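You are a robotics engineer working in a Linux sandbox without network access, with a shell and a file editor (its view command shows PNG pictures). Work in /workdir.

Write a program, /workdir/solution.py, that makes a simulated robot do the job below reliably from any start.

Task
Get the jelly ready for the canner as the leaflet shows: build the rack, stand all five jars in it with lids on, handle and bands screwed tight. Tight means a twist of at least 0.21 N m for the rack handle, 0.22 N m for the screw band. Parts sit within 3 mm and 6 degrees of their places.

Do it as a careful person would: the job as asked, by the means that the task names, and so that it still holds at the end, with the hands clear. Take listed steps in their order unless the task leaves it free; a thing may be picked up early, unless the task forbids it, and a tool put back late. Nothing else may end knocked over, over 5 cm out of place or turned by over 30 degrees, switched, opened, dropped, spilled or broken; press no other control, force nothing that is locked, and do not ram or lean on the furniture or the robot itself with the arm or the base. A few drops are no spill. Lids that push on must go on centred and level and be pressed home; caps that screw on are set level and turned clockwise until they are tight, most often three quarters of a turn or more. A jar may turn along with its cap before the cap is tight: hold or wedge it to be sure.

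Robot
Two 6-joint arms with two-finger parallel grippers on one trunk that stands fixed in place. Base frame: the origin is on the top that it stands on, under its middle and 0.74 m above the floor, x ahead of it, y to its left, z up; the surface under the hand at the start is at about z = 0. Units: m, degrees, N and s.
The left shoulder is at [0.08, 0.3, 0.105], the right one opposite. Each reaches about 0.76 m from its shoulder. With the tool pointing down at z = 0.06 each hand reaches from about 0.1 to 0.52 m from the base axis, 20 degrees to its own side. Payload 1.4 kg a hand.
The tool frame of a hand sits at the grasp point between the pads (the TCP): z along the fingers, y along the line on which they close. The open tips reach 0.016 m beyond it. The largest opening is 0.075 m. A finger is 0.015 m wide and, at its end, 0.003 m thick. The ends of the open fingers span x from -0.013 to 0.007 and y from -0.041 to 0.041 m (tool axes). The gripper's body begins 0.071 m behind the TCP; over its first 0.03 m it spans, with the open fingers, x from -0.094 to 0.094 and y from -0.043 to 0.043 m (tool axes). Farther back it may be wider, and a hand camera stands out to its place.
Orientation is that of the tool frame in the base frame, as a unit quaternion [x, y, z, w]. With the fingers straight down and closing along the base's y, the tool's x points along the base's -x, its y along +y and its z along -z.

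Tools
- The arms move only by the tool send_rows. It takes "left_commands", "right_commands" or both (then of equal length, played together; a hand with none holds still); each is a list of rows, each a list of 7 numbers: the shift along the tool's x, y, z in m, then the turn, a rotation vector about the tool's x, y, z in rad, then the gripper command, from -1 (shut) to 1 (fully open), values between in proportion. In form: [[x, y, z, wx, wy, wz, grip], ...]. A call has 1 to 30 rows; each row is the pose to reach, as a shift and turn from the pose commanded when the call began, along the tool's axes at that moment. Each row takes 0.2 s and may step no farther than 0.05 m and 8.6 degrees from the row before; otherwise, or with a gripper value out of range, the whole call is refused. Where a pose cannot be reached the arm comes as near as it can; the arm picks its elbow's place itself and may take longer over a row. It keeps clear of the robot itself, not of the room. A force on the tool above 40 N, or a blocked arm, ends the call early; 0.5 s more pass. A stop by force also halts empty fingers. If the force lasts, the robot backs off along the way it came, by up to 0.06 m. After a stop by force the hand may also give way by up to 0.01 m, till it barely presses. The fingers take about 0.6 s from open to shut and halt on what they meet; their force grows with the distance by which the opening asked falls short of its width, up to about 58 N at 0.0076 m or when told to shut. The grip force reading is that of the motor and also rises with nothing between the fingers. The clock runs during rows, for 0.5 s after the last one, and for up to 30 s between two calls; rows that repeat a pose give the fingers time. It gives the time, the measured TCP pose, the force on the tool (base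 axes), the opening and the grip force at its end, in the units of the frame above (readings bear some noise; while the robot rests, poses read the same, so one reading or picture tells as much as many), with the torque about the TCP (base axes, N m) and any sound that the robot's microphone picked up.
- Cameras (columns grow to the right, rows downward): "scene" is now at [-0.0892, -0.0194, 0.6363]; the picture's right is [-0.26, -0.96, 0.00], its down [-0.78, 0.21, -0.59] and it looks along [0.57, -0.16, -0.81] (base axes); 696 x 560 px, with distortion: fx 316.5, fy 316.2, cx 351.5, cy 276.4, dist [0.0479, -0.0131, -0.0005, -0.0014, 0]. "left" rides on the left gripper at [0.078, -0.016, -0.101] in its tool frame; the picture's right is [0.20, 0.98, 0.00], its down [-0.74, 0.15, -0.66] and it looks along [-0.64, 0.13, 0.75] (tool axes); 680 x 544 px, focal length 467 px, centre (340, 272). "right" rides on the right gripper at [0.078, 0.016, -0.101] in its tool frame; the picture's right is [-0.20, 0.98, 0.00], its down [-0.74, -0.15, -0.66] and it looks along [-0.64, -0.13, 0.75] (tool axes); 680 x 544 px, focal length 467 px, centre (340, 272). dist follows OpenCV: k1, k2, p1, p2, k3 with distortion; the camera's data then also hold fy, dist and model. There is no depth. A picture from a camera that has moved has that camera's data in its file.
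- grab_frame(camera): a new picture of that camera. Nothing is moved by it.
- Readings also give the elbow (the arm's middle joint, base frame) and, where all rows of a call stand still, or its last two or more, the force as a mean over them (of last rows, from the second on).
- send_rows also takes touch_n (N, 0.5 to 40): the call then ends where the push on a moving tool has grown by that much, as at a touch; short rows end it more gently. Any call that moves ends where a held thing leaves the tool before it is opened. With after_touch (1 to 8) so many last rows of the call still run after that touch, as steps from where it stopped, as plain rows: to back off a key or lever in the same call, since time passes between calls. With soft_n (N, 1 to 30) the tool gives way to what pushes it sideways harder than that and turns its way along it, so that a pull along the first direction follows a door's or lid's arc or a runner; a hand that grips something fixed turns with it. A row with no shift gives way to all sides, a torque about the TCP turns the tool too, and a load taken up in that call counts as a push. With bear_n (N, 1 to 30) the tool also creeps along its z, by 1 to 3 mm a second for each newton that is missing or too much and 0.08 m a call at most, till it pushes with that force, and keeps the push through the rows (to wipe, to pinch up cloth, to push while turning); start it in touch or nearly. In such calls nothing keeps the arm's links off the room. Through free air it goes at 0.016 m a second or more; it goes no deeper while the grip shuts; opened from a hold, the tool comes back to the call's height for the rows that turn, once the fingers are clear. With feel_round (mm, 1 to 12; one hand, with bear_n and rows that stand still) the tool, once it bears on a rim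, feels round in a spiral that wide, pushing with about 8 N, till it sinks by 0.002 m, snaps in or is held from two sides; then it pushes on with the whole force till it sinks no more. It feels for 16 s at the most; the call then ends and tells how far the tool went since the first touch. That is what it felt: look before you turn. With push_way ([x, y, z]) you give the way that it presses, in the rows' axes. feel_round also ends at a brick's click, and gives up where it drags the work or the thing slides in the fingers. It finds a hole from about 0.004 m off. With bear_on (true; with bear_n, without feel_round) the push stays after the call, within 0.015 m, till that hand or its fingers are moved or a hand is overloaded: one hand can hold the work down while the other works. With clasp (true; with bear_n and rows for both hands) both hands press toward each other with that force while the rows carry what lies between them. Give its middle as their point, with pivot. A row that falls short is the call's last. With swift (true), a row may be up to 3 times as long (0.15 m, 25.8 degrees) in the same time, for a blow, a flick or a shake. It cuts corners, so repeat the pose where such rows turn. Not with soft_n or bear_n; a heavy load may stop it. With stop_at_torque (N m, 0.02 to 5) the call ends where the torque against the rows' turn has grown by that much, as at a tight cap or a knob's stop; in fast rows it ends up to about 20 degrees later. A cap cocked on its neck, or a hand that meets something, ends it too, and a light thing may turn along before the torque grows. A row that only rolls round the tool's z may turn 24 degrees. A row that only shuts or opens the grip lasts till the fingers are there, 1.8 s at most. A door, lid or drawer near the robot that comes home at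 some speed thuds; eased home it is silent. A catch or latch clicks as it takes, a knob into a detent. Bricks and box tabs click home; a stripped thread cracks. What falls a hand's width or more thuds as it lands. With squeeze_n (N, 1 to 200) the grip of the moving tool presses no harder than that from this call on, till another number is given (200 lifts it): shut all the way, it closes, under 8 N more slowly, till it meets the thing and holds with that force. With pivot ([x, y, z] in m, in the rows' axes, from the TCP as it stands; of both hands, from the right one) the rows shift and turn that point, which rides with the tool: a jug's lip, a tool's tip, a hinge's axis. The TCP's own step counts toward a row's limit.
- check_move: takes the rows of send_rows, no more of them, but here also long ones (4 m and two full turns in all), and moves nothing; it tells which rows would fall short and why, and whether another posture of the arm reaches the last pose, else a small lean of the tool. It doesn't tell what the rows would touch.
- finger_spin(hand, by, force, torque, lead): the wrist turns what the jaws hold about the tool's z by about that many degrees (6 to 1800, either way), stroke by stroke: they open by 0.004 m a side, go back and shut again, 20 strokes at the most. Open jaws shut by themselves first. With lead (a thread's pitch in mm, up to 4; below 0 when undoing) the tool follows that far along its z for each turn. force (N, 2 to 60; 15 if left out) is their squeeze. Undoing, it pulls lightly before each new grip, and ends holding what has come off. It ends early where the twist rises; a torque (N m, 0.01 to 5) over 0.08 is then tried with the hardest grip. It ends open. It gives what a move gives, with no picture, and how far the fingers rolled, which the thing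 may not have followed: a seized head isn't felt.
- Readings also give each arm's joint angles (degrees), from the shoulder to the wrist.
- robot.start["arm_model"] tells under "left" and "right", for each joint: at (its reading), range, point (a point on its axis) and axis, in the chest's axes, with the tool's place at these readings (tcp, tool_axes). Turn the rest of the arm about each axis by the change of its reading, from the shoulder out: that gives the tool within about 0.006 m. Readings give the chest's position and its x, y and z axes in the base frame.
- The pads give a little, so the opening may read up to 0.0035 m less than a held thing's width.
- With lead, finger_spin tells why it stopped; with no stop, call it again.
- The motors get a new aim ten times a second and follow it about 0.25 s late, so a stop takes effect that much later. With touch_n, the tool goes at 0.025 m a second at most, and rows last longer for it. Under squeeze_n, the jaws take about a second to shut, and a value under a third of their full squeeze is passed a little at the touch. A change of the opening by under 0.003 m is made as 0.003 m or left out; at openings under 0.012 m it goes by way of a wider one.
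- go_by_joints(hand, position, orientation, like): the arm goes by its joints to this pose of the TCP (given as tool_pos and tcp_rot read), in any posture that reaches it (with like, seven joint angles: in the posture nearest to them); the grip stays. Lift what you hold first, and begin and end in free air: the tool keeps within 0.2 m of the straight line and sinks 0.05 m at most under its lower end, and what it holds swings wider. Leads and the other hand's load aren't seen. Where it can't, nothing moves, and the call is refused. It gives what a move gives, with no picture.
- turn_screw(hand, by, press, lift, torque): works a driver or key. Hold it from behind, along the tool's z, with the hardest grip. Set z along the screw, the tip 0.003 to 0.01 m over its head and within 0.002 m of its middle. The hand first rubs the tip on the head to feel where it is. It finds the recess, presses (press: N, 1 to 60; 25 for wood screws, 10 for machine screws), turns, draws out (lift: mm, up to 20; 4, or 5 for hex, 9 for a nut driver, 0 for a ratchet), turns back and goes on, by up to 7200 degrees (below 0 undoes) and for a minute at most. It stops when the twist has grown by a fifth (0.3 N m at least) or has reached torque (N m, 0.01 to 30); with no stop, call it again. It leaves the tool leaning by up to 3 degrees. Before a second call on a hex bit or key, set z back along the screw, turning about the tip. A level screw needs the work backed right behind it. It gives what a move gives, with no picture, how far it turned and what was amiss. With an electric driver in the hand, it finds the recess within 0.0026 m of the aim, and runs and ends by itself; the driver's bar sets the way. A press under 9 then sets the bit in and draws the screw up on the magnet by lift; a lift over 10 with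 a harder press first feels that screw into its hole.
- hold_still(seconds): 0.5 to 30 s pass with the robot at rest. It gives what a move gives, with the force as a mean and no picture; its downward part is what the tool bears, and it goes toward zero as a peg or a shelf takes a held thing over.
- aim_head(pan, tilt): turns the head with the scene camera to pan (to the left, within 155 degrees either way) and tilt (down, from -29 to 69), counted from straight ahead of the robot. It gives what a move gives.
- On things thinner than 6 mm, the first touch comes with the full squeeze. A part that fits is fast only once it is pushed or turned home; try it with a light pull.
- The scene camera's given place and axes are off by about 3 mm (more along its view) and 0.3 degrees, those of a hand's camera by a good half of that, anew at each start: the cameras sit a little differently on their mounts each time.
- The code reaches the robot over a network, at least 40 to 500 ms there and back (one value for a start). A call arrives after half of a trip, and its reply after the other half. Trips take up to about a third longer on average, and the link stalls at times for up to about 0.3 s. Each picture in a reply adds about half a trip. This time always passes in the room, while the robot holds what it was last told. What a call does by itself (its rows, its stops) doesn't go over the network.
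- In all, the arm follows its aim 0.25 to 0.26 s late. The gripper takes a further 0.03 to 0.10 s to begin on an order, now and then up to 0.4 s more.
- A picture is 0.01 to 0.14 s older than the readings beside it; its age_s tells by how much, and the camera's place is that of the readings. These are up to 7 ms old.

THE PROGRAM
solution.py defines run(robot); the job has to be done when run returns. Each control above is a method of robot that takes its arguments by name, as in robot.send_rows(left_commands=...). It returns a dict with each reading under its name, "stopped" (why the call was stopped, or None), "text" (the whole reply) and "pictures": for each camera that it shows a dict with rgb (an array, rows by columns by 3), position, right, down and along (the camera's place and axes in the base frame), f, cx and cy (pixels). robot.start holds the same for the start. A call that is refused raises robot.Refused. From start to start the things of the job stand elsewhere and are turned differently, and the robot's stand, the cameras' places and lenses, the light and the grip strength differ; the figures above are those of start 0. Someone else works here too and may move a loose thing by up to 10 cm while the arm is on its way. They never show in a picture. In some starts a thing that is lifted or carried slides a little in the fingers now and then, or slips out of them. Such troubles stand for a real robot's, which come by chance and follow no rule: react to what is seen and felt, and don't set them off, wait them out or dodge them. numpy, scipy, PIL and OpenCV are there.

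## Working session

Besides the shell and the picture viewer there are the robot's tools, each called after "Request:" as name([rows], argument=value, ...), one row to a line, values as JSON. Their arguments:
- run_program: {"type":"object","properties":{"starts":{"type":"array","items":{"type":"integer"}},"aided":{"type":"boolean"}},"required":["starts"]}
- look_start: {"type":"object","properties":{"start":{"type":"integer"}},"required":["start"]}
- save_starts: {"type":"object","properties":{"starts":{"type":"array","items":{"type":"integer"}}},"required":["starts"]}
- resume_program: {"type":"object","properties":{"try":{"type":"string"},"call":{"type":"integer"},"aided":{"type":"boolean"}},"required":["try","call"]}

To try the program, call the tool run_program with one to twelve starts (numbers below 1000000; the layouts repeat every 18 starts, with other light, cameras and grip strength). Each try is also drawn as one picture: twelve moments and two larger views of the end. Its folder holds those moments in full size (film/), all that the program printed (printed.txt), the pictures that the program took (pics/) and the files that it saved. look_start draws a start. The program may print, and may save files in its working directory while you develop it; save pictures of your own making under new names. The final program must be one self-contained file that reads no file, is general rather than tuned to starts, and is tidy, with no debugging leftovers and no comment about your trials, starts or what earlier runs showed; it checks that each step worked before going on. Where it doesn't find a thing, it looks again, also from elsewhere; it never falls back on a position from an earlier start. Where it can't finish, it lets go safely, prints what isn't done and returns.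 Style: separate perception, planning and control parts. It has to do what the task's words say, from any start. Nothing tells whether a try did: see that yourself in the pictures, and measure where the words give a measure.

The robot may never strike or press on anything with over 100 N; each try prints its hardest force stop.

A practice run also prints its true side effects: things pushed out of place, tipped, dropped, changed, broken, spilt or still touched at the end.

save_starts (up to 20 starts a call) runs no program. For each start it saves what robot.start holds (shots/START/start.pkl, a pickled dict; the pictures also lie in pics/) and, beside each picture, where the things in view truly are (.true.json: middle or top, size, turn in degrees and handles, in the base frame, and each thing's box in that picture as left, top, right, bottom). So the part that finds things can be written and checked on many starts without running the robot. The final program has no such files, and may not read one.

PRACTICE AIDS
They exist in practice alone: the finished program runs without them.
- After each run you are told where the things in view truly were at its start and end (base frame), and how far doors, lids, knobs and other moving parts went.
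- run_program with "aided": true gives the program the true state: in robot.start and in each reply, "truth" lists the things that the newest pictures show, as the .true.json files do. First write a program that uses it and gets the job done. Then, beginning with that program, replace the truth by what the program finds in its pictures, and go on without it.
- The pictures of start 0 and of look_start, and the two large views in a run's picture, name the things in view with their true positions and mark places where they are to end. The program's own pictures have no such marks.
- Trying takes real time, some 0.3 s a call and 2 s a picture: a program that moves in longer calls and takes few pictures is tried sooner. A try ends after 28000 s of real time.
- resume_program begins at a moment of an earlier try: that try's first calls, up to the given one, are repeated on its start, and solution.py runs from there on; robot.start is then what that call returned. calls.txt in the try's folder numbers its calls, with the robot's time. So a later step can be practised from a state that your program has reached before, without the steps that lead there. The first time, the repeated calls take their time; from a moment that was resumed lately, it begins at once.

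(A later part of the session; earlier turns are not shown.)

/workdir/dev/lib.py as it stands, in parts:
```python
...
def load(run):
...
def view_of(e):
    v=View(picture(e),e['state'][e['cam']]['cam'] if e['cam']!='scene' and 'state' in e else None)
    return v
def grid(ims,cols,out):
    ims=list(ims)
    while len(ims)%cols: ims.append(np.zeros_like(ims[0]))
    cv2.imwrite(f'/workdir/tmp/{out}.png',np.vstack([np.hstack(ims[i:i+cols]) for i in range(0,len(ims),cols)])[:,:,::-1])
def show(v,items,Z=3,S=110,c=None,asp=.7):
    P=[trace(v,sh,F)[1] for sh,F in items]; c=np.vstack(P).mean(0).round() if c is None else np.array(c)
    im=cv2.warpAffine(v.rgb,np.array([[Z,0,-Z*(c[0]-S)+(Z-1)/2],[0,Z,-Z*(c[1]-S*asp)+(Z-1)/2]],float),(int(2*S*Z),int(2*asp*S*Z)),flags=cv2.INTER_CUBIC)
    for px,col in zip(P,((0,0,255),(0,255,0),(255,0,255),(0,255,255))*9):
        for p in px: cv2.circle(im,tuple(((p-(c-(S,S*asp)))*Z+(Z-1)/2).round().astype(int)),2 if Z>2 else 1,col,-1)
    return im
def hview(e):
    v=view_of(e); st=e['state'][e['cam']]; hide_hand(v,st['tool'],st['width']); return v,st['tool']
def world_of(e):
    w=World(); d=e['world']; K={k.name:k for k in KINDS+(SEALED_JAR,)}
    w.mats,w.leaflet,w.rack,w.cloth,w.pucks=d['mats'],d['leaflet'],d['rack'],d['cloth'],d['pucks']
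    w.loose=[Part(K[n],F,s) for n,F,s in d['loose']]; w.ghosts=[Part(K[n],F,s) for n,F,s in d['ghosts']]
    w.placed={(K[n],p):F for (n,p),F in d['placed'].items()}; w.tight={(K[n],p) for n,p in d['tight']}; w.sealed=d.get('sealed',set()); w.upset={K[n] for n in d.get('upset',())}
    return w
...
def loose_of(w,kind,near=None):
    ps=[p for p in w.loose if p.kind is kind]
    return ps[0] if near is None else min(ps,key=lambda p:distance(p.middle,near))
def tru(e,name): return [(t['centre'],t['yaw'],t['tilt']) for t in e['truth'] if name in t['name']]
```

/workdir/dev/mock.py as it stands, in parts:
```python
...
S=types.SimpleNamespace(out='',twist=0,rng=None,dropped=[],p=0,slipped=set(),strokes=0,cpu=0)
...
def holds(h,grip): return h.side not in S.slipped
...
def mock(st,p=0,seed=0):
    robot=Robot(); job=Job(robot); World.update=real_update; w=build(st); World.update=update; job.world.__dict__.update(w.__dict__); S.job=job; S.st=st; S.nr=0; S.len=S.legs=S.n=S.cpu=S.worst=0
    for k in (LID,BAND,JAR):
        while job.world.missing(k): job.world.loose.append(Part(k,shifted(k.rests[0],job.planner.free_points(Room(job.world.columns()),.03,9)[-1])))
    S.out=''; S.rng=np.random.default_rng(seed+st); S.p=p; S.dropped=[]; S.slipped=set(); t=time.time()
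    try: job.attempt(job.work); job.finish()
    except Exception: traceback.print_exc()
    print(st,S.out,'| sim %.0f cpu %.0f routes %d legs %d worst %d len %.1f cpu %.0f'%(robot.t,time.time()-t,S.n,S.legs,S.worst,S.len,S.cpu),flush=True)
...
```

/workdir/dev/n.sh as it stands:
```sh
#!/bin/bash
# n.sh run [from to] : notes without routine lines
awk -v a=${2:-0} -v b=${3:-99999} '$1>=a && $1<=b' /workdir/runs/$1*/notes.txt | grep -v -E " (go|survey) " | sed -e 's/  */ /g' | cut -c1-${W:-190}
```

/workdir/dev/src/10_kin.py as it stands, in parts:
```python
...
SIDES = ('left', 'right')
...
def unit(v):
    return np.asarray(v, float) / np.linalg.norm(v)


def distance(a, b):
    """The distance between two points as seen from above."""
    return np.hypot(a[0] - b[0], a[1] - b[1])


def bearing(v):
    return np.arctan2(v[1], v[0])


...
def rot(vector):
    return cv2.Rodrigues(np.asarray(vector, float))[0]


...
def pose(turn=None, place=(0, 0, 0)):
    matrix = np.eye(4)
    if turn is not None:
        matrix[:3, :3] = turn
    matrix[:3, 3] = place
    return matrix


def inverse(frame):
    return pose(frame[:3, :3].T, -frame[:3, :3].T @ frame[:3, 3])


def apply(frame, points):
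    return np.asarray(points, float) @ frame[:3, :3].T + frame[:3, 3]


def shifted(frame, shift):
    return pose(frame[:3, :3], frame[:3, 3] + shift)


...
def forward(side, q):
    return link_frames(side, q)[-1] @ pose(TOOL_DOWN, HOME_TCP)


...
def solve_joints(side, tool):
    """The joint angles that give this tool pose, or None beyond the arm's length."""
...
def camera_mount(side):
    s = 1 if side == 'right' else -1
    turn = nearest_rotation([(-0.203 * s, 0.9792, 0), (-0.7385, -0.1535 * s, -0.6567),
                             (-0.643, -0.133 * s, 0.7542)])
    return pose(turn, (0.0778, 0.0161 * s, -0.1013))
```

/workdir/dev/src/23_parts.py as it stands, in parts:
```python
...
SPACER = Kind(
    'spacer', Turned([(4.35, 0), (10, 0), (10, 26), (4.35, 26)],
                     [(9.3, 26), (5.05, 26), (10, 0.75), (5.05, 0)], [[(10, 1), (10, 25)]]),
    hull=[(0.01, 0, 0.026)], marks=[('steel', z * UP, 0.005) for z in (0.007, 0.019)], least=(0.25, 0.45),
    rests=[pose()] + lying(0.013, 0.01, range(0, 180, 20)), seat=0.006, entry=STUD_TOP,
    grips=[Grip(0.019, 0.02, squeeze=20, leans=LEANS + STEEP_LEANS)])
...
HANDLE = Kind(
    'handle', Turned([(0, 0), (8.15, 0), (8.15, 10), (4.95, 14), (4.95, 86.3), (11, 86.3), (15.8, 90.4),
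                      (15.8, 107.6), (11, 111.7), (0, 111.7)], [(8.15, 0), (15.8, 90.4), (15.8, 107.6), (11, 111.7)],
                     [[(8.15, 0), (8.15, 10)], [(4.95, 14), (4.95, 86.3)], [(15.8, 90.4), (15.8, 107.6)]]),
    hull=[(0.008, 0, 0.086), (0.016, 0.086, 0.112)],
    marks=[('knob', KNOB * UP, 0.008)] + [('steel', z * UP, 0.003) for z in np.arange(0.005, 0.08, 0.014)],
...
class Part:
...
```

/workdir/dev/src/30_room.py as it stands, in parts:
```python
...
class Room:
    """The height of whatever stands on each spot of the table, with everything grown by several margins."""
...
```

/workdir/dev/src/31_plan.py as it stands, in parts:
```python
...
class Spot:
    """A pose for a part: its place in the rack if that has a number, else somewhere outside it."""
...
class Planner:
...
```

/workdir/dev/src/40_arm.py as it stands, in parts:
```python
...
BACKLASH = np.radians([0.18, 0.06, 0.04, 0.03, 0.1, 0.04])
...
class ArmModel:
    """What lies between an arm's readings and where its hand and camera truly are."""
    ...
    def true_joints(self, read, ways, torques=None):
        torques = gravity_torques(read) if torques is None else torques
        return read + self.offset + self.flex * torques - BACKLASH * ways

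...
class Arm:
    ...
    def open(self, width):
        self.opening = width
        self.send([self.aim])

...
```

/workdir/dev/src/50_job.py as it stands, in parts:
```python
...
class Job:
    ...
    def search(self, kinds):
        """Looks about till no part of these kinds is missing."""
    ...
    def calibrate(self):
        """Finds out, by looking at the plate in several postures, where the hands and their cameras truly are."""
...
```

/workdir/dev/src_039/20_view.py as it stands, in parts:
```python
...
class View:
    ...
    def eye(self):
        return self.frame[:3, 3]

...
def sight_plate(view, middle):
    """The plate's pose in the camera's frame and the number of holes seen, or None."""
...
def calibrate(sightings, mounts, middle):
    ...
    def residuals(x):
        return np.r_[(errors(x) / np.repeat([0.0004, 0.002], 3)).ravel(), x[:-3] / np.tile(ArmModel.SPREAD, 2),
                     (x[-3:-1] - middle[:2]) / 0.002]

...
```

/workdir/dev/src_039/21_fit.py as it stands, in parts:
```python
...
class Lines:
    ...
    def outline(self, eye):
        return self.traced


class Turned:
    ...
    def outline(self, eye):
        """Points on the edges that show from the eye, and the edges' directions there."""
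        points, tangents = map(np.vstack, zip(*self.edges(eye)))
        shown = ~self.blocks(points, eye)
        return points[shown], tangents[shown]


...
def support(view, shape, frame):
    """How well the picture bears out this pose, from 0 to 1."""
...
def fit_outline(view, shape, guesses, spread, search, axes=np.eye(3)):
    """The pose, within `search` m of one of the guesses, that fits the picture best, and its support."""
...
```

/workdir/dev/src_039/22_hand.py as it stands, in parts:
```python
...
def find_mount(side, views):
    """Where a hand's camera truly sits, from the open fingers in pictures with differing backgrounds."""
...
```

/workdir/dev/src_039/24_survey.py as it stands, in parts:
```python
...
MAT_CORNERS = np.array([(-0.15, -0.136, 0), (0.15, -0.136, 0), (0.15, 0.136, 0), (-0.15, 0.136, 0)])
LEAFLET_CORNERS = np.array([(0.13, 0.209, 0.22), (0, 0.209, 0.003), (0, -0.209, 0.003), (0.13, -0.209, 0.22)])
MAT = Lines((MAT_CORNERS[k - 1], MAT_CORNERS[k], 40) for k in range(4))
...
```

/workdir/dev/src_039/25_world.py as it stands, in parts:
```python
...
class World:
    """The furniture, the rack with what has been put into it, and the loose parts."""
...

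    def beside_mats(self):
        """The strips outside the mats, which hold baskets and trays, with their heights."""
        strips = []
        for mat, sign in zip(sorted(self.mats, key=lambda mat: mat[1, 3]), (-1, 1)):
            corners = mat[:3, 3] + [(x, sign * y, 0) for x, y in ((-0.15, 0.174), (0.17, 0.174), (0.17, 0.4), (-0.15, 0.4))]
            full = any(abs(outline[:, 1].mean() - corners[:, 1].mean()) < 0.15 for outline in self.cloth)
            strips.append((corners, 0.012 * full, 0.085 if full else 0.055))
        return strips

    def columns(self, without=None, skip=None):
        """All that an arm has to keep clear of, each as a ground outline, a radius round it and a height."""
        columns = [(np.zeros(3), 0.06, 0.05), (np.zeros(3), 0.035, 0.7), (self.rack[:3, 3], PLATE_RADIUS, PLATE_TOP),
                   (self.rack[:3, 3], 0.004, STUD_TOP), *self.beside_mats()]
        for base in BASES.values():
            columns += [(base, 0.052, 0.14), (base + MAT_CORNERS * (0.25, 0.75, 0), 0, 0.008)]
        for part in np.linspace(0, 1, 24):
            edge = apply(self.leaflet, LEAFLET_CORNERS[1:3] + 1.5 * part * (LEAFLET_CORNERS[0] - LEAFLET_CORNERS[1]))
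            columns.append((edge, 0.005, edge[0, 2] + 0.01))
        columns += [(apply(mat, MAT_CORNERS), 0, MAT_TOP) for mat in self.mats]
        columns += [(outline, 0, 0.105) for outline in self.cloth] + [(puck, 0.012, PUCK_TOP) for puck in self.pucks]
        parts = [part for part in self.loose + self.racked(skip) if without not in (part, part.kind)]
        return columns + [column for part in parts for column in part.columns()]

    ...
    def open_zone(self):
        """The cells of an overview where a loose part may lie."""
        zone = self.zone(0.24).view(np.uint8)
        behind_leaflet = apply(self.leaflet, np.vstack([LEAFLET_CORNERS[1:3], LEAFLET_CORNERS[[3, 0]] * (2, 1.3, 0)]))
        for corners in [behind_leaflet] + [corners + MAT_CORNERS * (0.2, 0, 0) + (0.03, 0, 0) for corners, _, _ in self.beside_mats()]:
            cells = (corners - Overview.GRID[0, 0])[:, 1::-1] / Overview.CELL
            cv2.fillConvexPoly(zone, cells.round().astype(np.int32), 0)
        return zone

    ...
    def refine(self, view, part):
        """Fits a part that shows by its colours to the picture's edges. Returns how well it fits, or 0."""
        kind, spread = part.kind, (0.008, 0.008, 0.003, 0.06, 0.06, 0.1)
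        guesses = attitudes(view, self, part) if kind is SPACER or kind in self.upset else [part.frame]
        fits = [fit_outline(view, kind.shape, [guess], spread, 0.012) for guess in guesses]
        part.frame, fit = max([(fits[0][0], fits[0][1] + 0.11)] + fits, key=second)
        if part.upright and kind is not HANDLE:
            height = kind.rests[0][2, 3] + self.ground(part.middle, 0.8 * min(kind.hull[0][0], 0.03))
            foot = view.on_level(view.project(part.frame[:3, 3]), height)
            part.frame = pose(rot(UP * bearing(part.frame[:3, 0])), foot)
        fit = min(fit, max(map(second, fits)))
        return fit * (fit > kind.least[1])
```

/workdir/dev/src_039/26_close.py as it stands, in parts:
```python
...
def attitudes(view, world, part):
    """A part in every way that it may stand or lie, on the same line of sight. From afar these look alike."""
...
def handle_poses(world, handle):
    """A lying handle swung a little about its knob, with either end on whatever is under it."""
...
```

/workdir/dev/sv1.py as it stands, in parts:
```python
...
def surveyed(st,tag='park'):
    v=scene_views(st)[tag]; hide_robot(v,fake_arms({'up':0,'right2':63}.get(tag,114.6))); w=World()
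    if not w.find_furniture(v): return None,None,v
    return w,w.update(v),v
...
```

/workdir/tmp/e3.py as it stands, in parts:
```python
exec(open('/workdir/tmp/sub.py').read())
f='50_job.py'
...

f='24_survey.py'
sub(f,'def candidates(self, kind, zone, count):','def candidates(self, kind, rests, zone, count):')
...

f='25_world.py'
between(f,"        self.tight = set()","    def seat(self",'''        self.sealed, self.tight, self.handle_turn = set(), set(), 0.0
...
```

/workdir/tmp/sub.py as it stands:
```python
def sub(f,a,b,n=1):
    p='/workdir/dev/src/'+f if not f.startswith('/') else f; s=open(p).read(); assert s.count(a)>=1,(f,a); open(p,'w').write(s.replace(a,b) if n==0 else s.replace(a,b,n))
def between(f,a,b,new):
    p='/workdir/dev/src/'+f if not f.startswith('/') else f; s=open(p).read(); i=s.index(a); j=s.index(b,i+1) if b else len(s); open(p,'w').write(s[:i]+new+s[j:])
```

View /workdir/tmp/o.png

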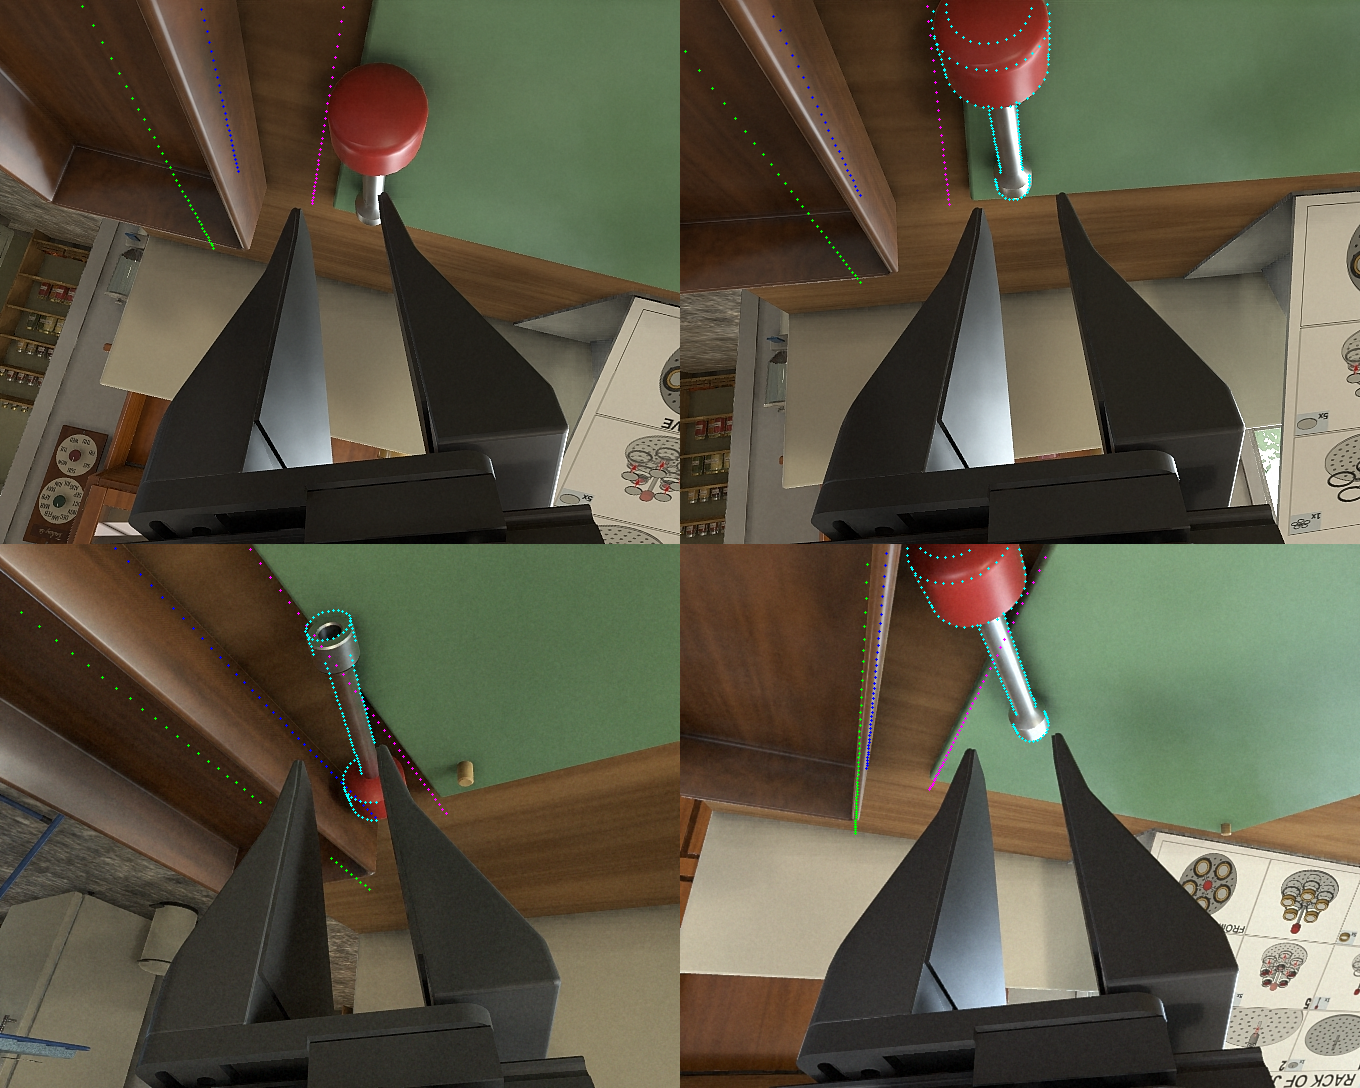

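```bash
cd /workdir; cat > tmp/a.py <<'EOF'
exec(open('/workdir/dev/lib.py').read())
ims=[]
log,P=load('037_start0')
ks=[k for k in range(28,len(P)) if P[k]['cam']=='right' and distance(P[k]['state']['right']['tool'][:3,3],(.44,-.59))<.08]; print(ks)
for k in ks[:4]:
    e=P[k]; v,tool=hview(e); w=world_of(e)
    h=loose_of(w,HANDLE); c=np.array(tru(e,'handle')[0][0]); print(k,h.middle,h.frame[:3,2],c,'eye',v.eye)
    way=unit([-np.cos(np.radians(-5)),-np.sin(np.radians(-5)),.085])
    T=pose(rot(np.cross(h.frame[:3,2],way))@h.frame[:3,:3],c-.056*way)
    F,fit=fit_outline(v,HANDLE.shape,[T],(.01,.01,.003,.04,.04,.15),.02); print('  from truth',fit,Part(HANDLE,F).middle-c,F[:3,2])
    ims.append(show(v,[(HANDLE.shape,T),(HANDLE.shape,F),(HANDLE.shape,h.frame)],Z=2,S=170,c=(350,130),asp=.8))
grid(ims,2,'o')
EOF
python3 tmp/a.py
```

```text
[31, 47, 66, 85]
31 [ 0.426 -0.605  0.021] [-0.954 -0.298 -0.026] [ 0.421 -0.595  0.021] eye [ 0.262 -0.602  0.112]
  from truth 0.253942745216333 [ 0.019 -0.007  0.003] [-0.992  0.058  0.11 ]
47 [ 0.443 -0.583  0.021] [-0.966 -0.26  -0.012] [ 0.421 -0.595  0.021] eye [ 0.293 -0.607  0.13 ]
  from truth 0.2875838890189737 [ 0.021 -0.003  0.   ] [-0.993  0.065  0.103]
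66 [ 0.423 -0.601  0.021] [-0.991 -0.119  0.057] [ 0.421 -0.595  0.021] eye [ 0.279 -0.602  0.143]
  from truth 0.34671896251135487 [ 0.019 -0.001  0.001] [-0.994  0.074  0.086]
85 [ 0.423 -0.6    0.021] [-0.99  -0.123  0.064] [ 0.421 -0.595  0.021] eye [ 0.278 -0.601  0.143]
  from truth 0.3428488616106994 [ 0.02  -0.001  0.001] [-0.994  0.075  0.079]
```

View /workdir/tmp/o.png

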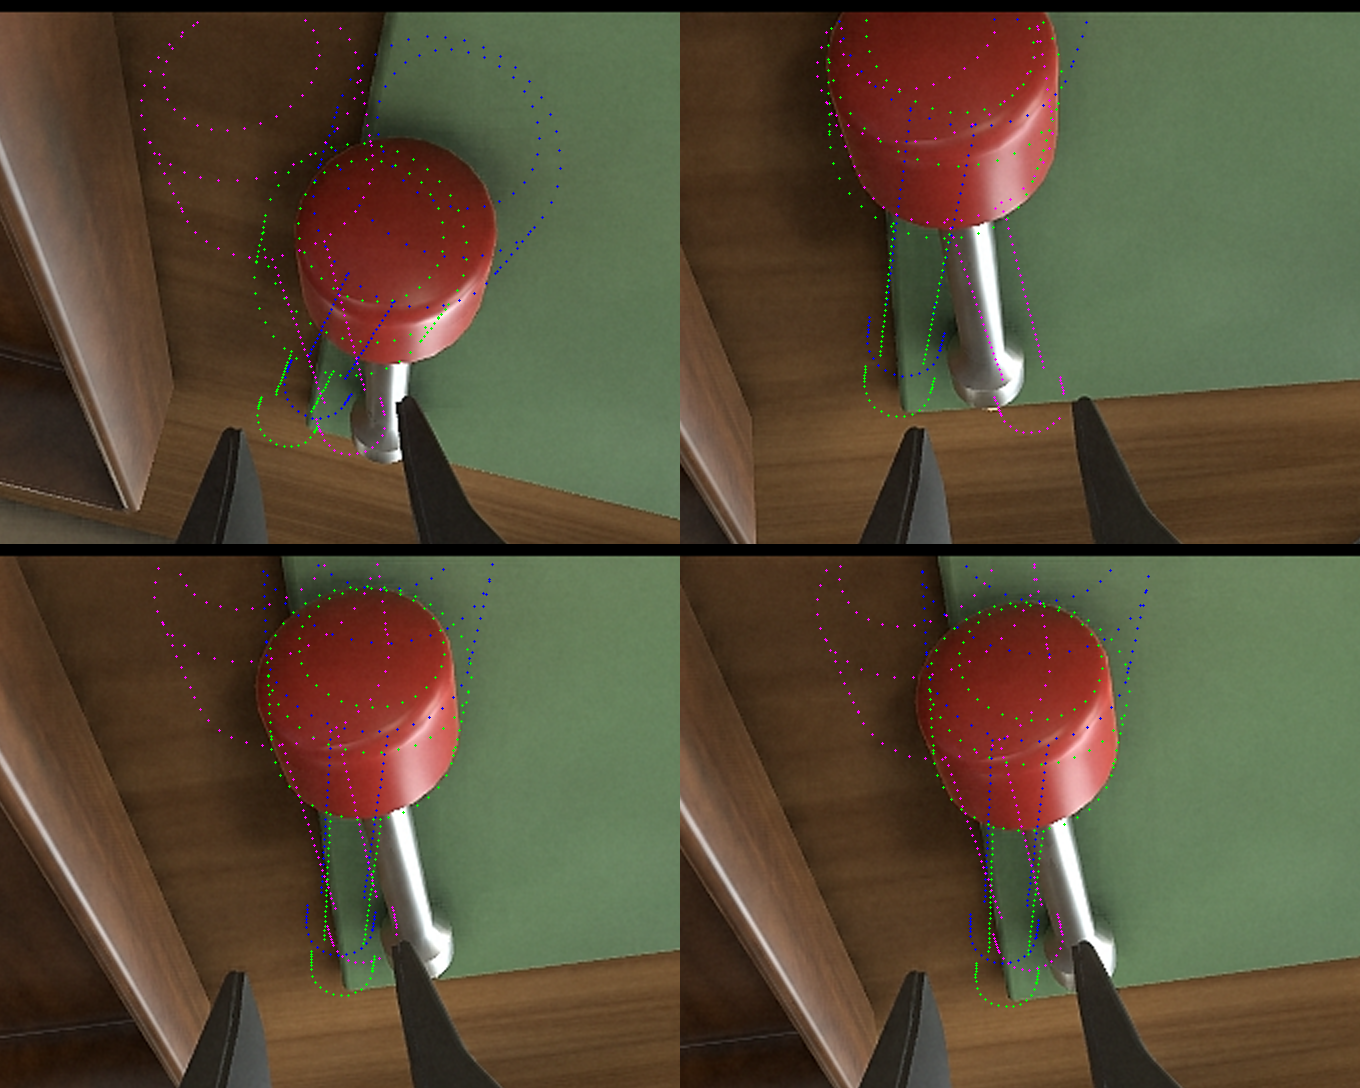

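```bash
cd /workdir; for s in 0 1 2 5; do W=200 dev/n.sh 037_start$s | grep -i "calibrated\|locate divider\|locate spacer" | head -5; done;  W=200 dev/n.sh 037_start2 | grep "locate" | awk '{print $5, $7,$8, $(NF-3)}' | tr '\n' ';' | cut -c1-2500
```

```text
 91 #38 p14 calibrated errors=[0.81 1.40 0.22 1.55 0.62 0.89 0.87 0.89 0.28 0.30 0.22 0.35 0.43] moved=[9.3 11.3] T[pla -10,-8 z0 y8 t0]
 114 #47 p19 locate spacer fit=0.87 (489,-89,0.1 t0) moved=(0.1 17.2 0.1|0.2 -0.0 0.0) T[spa -5,-13 z0 y-142 t0]
 117 #49 p20 locate spacer fit=0.84 (489,-88,-0.6 t0) moved=(0.6 1.1 -0.7|0.3 -0.0 0.0) T[spa -5,-14 z0 y-142 t0]
 163 #77 p24 locate divider fit=0.53 (416,-466,8.5 t0) moved=(9.2 18.5 0.5|-0.0 -0.2 0.2) T[div -10,-9 z8 y-90 t0]
 165 #79 p25 locate divider fit=0.57 (417,-467,7.7 t1) moved=(1.0 -0.9 -0.7|-0.8 0.1 0.4) T[div -11,-8 z8 y-90 t0]
 84 #38 p15 calibrated errors=[1.22 0.77 0.64 0.23 0.39 0.98 0.29 0.50 0.74 1.32 0.44 0.89 0.42] moved=[2.6 3.0] T[pla -7,-1 z0 y-161 t0]
 99 #42 p17 locate spacer fit=0.78 (386,18,10.8 t90) moved=(0.8 2.2 0.8|-0.4 -0.0 -11.2) T[spa -8,+0 z-4 y-1 t90]
 101 #44 p18 locate spacer fit=0.87 (387,18,10.4 t91) moved=(0.5 0.8 -0.5|-0.3 0.0 0.4) T[spa -9,-0 z-4 y-1 t90]
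 135 #65 p21 locate spacer fit=0.72 (254,-19,9.4 t1) moved=(3.6 -3.2 1.4|-0.2 0.7 -0.0) T[spa -10,+4 z8 y-162 t0]
 137 #67 p22 locate spacer fit=0.79 (253,-19,11.0 t1) moved=(-0.8 0.2 1.6|-0.8 0.0 0.0) T[spa -9,+4 z8 y-162 t0]
 86 #40 p15 calibrated errors=[0.25 0.45 0.43 0.48 0.68 0.72 0.23 0.54 0.25 0.25 0.32 0.53 0.56 0.37] moved=[-3.0 -3.3] T[pla +1,+2 z0 y-2 t0]
 105 #49 p20 locate spacer fit=0.83 (390,-292,8.6 t0) moved=(-6.9 -6.8 0.6|0.2 0.4 0.0) T[spa +4,+3 z8 y89 t0]
 108 #51 p21 locate spacer fit=0.88 (390,-291,8.5 t0) moved=(0.7 0.5 -0.1|0.2 0.3 -0.0) T[spa +3,+2 z8 y89 t0]
 155 #84 p25 locate divider fit=0.76 (385,-418,9.0 t0) moved=(-4.1 2.1 1.0|-0.2 0.2 0.1) T[div +11,+2 z8 y-90 t0]
 157 #86 p26 locate divider fit=0.75 (386,-418,9.0 t0) moved=(0.4 -0.6 0.0|-0.3 0.2 -0.1) T[div +10,+2 z8 y-90 t0]
 84 #39 p15 calibrated errors=[0.94 0.42 0.12 0.47 0.17 0.13 0.33 0.42 0.38 0.50 0.75 1.36 0.71 0.16] moved=[0.49 -0.43] T[pla +0,+4 z0 y-84 t0]
 101 #45 p19 locate spacer fit=0.88 (500,58,27.2 t179) moved=(-14.1 -15.3 16.4|88.1 15.3 0.1) T[spa +2,+6 z0 y107 t0]
 126 #52 p21 locate spacer fit=0.82 (499,57,1.4 t0) moved=(-0.5 -0.6 0.2|0.1 0.2 0.0) T[spa +3,+7 z0 y107 t0]
 128 #54 p22 locate spacer fit=0.83 (501,57,0.4 t0) moved=(1.3 -0.2 -0.9|0.3 -0.1 0.0) T[spa +2,+7 z0 y107 t0]
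 165 #81 p26 locate divider fit=0.56 (396,-130,8.0 t0) moved=(-7.4 1.5 -0.0|0.0 0.4 -0.4) T[div +10,+5 z8 y-90 t0]
spacer (390,-292,8.6 t0) +4,+3;spacer (390,-291,8.5 t0) +3,+2;divider (385,-418,9.0 t0) +11,+2;divider (386,-418,9.0 t0) +10,+2;divider (387,-413,9.2 t0) +11,+2;divider (388,-413,8.9 t0) +10,+2;handle (471,-530,7.7 t1) +4,+2;handle (472,-530,6.4 t1) +4,+3;jar (395,165,8.4 t0) +2,+0;jar (394,164,8.0 t0) +2,+1;jar (258,58,10.7 t0) +1,+1;jar (258,58,10.4 t0) +1,+0;jar (394,253,8.3 t0) +3,+0;jar (394,253,7.7 t0) +3,+1;jar (131,-2,2.3 t0) +2,+1;jar (132,-0,2.7 t0) +1,-0;jar (470,164,7.4 t0) +2,+1;jar (470,164,7.7 t0) +2,+1;jar (139,-5,2.2 t0) +1,+1;jar (139,-4,2.6 t0) +1,-0;jar (470,252,7.5 t0) +2,+1;jar (469,252,7.9 t0) +3,+1;jar (135,1,2.4 t0) +0,+2;jar (137,3,3.5 t0) +74,-15;jar (209,-13,1.9 t0) +1,+1;jar (209,-12,2.3 t0) +2,+0;jar (471,75,9.5 t0) +1,+2;jar (472,74,9.1 t0) +0,+3;lid (322,76,19.7 t0) +0,+1;lid (322,77,20.1 t0) +0,-0;lid (324,78,19.7 t0) -1,+0;lid (323,78,20.2 t0) +0,+0;lid (323,79,19.7 t0) -0,+1;lid (323,79,20.4 t0) +0,+1;lid (318,166,17.4 t1) +4,-1;lid (318,166,17.3 t0) +4,-1;lid (318,184,17.1 t0) +3,-3;lid (396,75,19.8 t0) +1,+1;lid (396,75,20.5 t0) +1,+1;lid (316,253,17.4 t0) +5,-1;lid (317,252,17.3 t0) +4,-0;lid (320,249,17.0 t0) +4,-1;lid (320,247,17.2 t0) +4,+1;lid (339,246,17.8 t0) +15,-7;lid (344,239,18.6 t0) +10,-0;lid (238,247,17.7 t1) +4,-1;lid (238,247,17.8 t0) +4,-1;lid (244,227,18.0 t0) +8,-4;band (258,-413,10.4 t0) -108,+498;band (258,-413,10.0 t1) -108,+498;jar (304,-180,7.3 t0) +3,+1;jar (304,-179,8.1 t1) +3,+0;jar (305,-178,6.2 t1) +3,+0;band (149,85,2.5 t1) +1,-0;band (148,85,3.2 t1) +2,+0;band (174,17,1.7 t1) +1,+0;band (175,16,2.3 t1) +0,+1;band (175,15,1.6 t1) +1,+0;band (175,15,2.4 t1) +1,+1;band (174,14,1.8 t1) +1,+1;band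 (173,14,2.3 t1) +2,+0;band (177,13,1.9 t1) -1,+0;band (174,13,2.3 t1) +2,-0;band (176,13,1.6 t1) +1,-0;band (175,13,2.5 t1) +2,-0;
```

```bash
cd /workdir; cat > tmp/a.py <<'EOF'
exec(open('/workdir/dev/lib.py').read())
import re
for run in ('037_start0','037_start1','037_start2','037_start5'):
    log,P=load(run); lines=open(glob.glob(f'/workdir/runs/{run}/notes.txt')[0]).read().split('\n')
    n=int(re.search(r' p(\d+) calibrated',' '.join(lines)).group(1))
    middle=P[2]['world']['rack'][:3,3]; S=[]; mounts={}
    for side in SIDES:
        views=[]
        for e in P[1:n+1]:
            if e['cam']==side:
                v,_=hview(e); views.append(v); s=sight_plate(v,middle)
                if s:
                    read=solve_joints(side,v.told@inverse(camera_mount(side))); q=e['state'][side]['q']
                    ways=np.round((ArmModel(side,np.eye(4)).true_joints(read,0)-q)/BACKLASH).clip(-1,1)
                    S.append(dict(side=side,read=read,ways=ways,plate=s[0]))
        mounts[side]=find_mount(side,views)
    models,plate,err=calibrate(S,mounts,middle); tp=np.array(tru(P[1],'plate')[0][0])
    print(run,'head plate err',(middle-tp)[:2]*1e3,'cal err',(plate[:3,3]-tp)[:2]*1e3,'resid',err.max()*1e3,'q0 off',[np.degrees(m.offset[0]).round(2) for m in models.values()])
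    out=[]
    for l in lines:
        m=re.search(r' p(\d+) locate (\w+) fit=([\d.]+) \(([-\d]+),([-\d]+),([-\d.]+).*T\[\w+ ([-+\d]+),([-+\d]+)',l)
        if m and float(m[3])>.5 and m[2] not in ('divider',) and abs(int(m[7]))<30:
            e=P[int(m[1])]; side=e['cam']; v=view_of(e); read=solve_joints(side,v.told@inverse(camera_mount(side)))
            cam=forward(side,models[side].true_joints(read,0))@models[side].mount
            p=np.array([float(m[k]) for k in (4,5,6)])/1e3; d=(apply(cam@inverse(v.frame),p)-p)*1e3
            out.append('%s%s(%d,%d)%+.0f,%+.0f'%(side[0],m[2][0],p[0]*100,p[1]*100,int(m[7])-d[0],int(m[8])-d[1]))
    print('   ',' '.join(out[::2][:22]))
EOF
python3 tmp/a.py
```

```text
037_start0 head plate err [ 0.769 -3.52 ] cal err [6.366 4.402] resid 1.8328898411583494 q0 off [np.float64(0.87), np.float64(2.19)]
    rs(48,-8)-3,-11
037_start1 head plate err [ 4.819 -1.987] cal err [6.575 0.922] resid 1.481963194546674 q0 off [np.float64(1.12), np.float64(1.05)]
    ls(38,1)-5,+1 ls(25,-1)-8,+3 rh(38,-25)-8,-2 lh(15,18)-3,+1 lh(16,17)-5,+2 lh(30,-1)-7,+1 lj(40,46)-2,-4 lj(47,38)-4,-5 lj(40,55)-2,-4 lj(50,57)-1,-5 lj(49,47)-3,-4 ll(32,46)-2,-4 ll(40,38)-4,-2 ll(32,47)-3,-5 ll(32,47)-3,-3 ll(32,47)-3,-2 ll(32,47)-4,-2 ll(32,46)-3,-2 ll(32,47)-3,-3 lj(40,24)-4,-2 lj(40,23)-5,-3 lj(40,23)-6,-1
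037_start2 head plate err [2.152 1.536] cal err [-0.298 -1.186] resid 0.8733178908255136 q0 off [np.float64(0.02), np.float64(-0.48)]
    rs(39,-29)+2,+2 rh(47,-53)+4,+4 lj(39,16)+1,-0 rj(25,5)+1,-0 lj(39,25)+2,-0 rj(13,0)+1,-0 lj(47,16)+0,+1 rj(13,0)-1,+0 lj(47,25)+1,+1 rj(13,0)+1,-0 rj(20,-1)+1,-1 rj(47,7)+0,+1 rl(32,7)-2,+1 rl(32,7)-2,+0 rl(32,7)+1,-0 ll(31,16)+3,-0 rl(39,7)+2,-1 ll(31,25)+3,-1 ll(32,24)+3,-0 ll(23,24)+3,-1 rj(30,-17)+2,+1 rb(14,8)+1,-1
037_start5 head plate err [-0.948 -3.591] cal err [-0.91  -3.542] resid 1.311504729684043 q0 off [np.float64(-0.96), np.float64(-0.56)]
    ls(50,5)+3,+7 ls(50,5)+3,+5 rh(37,-23)+6,+5 lh(28,-1)+2,+3 lj(39,43)-3,+3 lj(14,7)+2,+1 lj(14,6)+2,+1 lj(14,7)+2,+1 lj(14,6)+3,+1 lj(14,6)+3,+1
```

```bash
cd /workdir; sed -i 's|(x\[-3:-1\] - middle\[:2\]) / 0.002\]|(x[-3:-1] - middle[:2]) / 0.0008]|' dev/src/20_view.py; python3 tmp/a.py | cut -c1-330
```

```text
037_start0 head plate err [ 0.769 -3.52 ] cal err [ 2.395 -0.101] resid 2.050444134693868 q0 off [np.float64(0.29), np.float64(1.68)]
    rs(48,-8)-1,-5
037_start1 head plate err [ 4.819 -1.987] cal err [ 6.088 -0.399] resid 1.508863631825551 q0 off [np.float64(0.89), np.float64(1.02)]
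    ls(38,1)-3,+2 ls(25,-1)-6,+4 rh(38,-25)-6,-1 lh(15,18)-2,+1 lh(16,17)-4,+2 lh(30,-1)-6,+3 lj(40,46)-2,-2 lj(47,38)-4,-3 lj(40,55)-3,-2 lj(50,57)-3,-4 lj(49,47)-3,-3 ll(32,46)-3,-3 ll(40,38)-5,-1 ll(32,47)-4,-4 ll(32,47)-4,-2 ll(32,47)-4,-1 ll(32,47)-5,-1 ll(32,46)-4,-1 ll(32,47)-4,-2 lj(40,24)-4,-0 lj(40,23)-5,-2 lj(40,23)-6
037_start2 head plate err [2.152 1.536] cal err [0.82  0.292] resid 0.9599018165491642 q0 off [np.float64(0.22), np.float64(-0.36)]
    rs(39,-29)-0,+1 rh(47,-53)+2,+4 lj(39,16)+1,-2 rj(25,5)+1,-2 lj(39,25)+2,-1 rj(13,0)+1,-2 lj(47,16)+0,-1 rj(13,0)-0,-2 lj(47,25)+1,-0 rj(13,0)+1,-2 rj(20,-1)+1,-3 rj(47,7)-0,-1 rl(32,7)-2,-1 rl(32,7)-2,-1 rl(32,7)+1,-2 ll(31,16)+3,-2 rl(39,7)+2,-2 ll(31,25)+3,-2 ll(32,24)+3,-1 ll(23,24)+4,-2 rj(30,-17)+1,-0 rb(14,8)+2,-2
037_start5 head plate err [-0.948 -3.591] cal err [-0.921 -3.561] resid 1.3126180922629358 q0 off [np.float64(-0.96), np.float64(-0.56)]
    ls(50,5)+3,+7 ls(50,5)+3,+5 rh(37,-23)+6,+5 lh(28,-1)+2,+3 lj(39,43)-3,+3 lj(14,7)+2,+1 lj(14,6)+2,+1 lj(14,7)+2,+1 lj(14,6)+3,+1 lj(14,6)+3,+1
```

```bash
cd /workdir; python3 - <<'EOF'
exec(open('tmp/sub.py').read())
between('25_world.py',"    def beside_mats(self):","    def columns(self",'''    def beside_mats(self):
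        """The strips outside the mats, as columns. They hold a basket with a cloth in it, or a low tray."""
        strips = []
        for mat, sign in zip(sorted(self.mats, key=lambda mat: mat[1, 3]), (-1, 1)):
            corners = mat[:3, 3] * (1, 1, 0) + STRIP_CORNERS * (1, sign, 0)
            basket = any(abs(outline[:, 1].mean() - corners[:, 1].mean()) < 0.15 for outline in self.cloth)
            strips.append((corners, 0.023, 0.085) if basket else (corners, 0, 0.043))
        return strips

''')
sub('24_survey.py',"LEAFLET_CORNERS =","STRIP_CORNERS = np.array([(-0.15, 0.185, 0), (0.17, 0.185, 0), (0.17, 0.4, 0), (-0.15, 0.4, 0)])    # from a mat's middle\nLEAFLET_CORNERS =")
sub('25_world.py',"""        for corners in [behind_leaflet] + [corners + MAT_CORNERS * (0.2, 0, 0) + (0.03, 0, 0) for corners, _, _ in self.beside_mats()]:
""","""        strips = [corners + MAT_CORNERS * (0.2, 0, 0) + (0.03, 0, 0) for corners, _, _ in self.beside_mats()]
        for corners in [behind_leaflet] + strips:
""")
sub('25_world.py',"""        guesses = attitudes(view, self, part) if kind is SPACER or kind in self.upset else [part.frame]
""","""        guesses = attitudes(view, self, part) if kind is SPACER or kind in self.upset else [part.frame]
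        if kind is HANDLE and not part.upright:
            guesses = list(handle_poses(self, part))
""")
EOF
cat > tmp/a.py <<'EOF'
import sys; sys.argv=sys.argv[:1]; exec(open('/workdir/dev/mock.py').read())
World.update=real_update
rr=World.refine
def refine(w,v,p):
    r=rr(w,v,p)
    if p.kind is HANDLE: S.out+=' %.2f'%support(v,HANDLE.shape,p.frame)
    return r
World.refine=refine
for st in range(18):
  t=[t for t in LAY[st] if 'handle' in t['name']][0]; s=str(st)
  for tag in ('park','right'):
    S.out=''; w,_,v=surveyed(st,tag)
    if w is None: continue
    h=[p for p in w.loose if p.kind is HANDLE]
    s+=' | %s%s %s'%(tag,S.out,h and ((h[0].middle-t['centre'])*1e3).round())
    if h and t['tilt']>45:
        s+=' az %.0f'%np.degrees(bearing(h[0].frame[:3,2]))
        P=Planner(w,{s:ArmModel(s,camera_mount(s)) for s in SIDES},Counter()); room=Room(w.columns(h[0]))
        s+=' n='+str([len(P.holds(HANDLE,Spot(shifted(h[0].frame,(0,d,0)),empty=False),room)) for d in (-.005,0)])
  print(s)
EOF
python3 tmp/a.py | cut -c1-250
```

```text
0 | park 0.73 0.33 [  8. -10.  -5.] az -165 n=[8, 8] | right 0.71 [ 1. -6. -1.] az -176 n=[13, 13]
1 | park 0.68 0.44 [ 4. -1.  0.] az -20 n=[6, 6] | right []
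2 | park 0.60 0.73 [ 3.  4. -0.] | right 0.61 0.73 [ 5.  2. -0.]
3 | park 0.74 0.58 [-3. -2.  1.] | right 0.68 0.59 [-0. -2. -1.]
4 | park 0.79 0.33 [-3.  0. -0.] az -176 n=[12, 12] | right 0.80 0.31 [-1. -0. -1.] az -178 n=[13, 13]
5 | park 0.67 [-1. -5.  0.] az -152 n=[13, 14] | right 0.73 [-3. -2.  0.] az -150 n=[15, 18]
6 | park 0.80 [ 0. -6. -9.] az -0 n=[4, 5] | right 0.79 0.35 [ 2. -5. -9.] az 0 n=[5, 5]
7 | park 0.71 0.56 [10. -8. -1.] | right 0.72 0.58 [10. -7. -0.]
8 | park 0.68 0.56 [9. 2. 0.]
9 | park 0.72 0.31 [ 4. -7. -2.] az 27 n=[17, 18] | right 0.77 0.32 [ 0. -4. -1.] az 29 n=[19, 20]
10 | park 0.69 0.27 [ 9. -7.  1.] az 174 n=[6, 6] | right 0.74 0.29 [ 5. -5.  1.] az 174 n=[6, 6]
11 | park 0.75 0.22 [-6.  0.  0.] az -9 n=[6, 6] | right 0.73 [-5.  1.  0.] az -8 n=[7, 6]
12 | park 0.77 0.37 [-9.  5. -1.] az 140 n=[11, 11] | right 0.73 0.39 [-4.  2. -2.] az 141 n=[11, 11]
13 | park 0.74 0.33 [ 4. -6. -5.] az -159 n=[10, 10] | right 0.76 [ 6. -7. -5.] az -158 n=[10, 10]
14 | park 0.70 0.60 [ 6. -3. -0.] | right 0.74 0.59 [ 5. -3.  0.]
15 | park 0.71 0.62 [-6. -0. -0.]
16 | park 0.66 [ 1. -0.  0.] az -154 n=[8, 8] | right []
17 | park 0.74 [-19.   9.   0.] az 27 n=[5, 5] | right 0.75 [-17.   9.   0.] az 27 n=[4, 5]
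```

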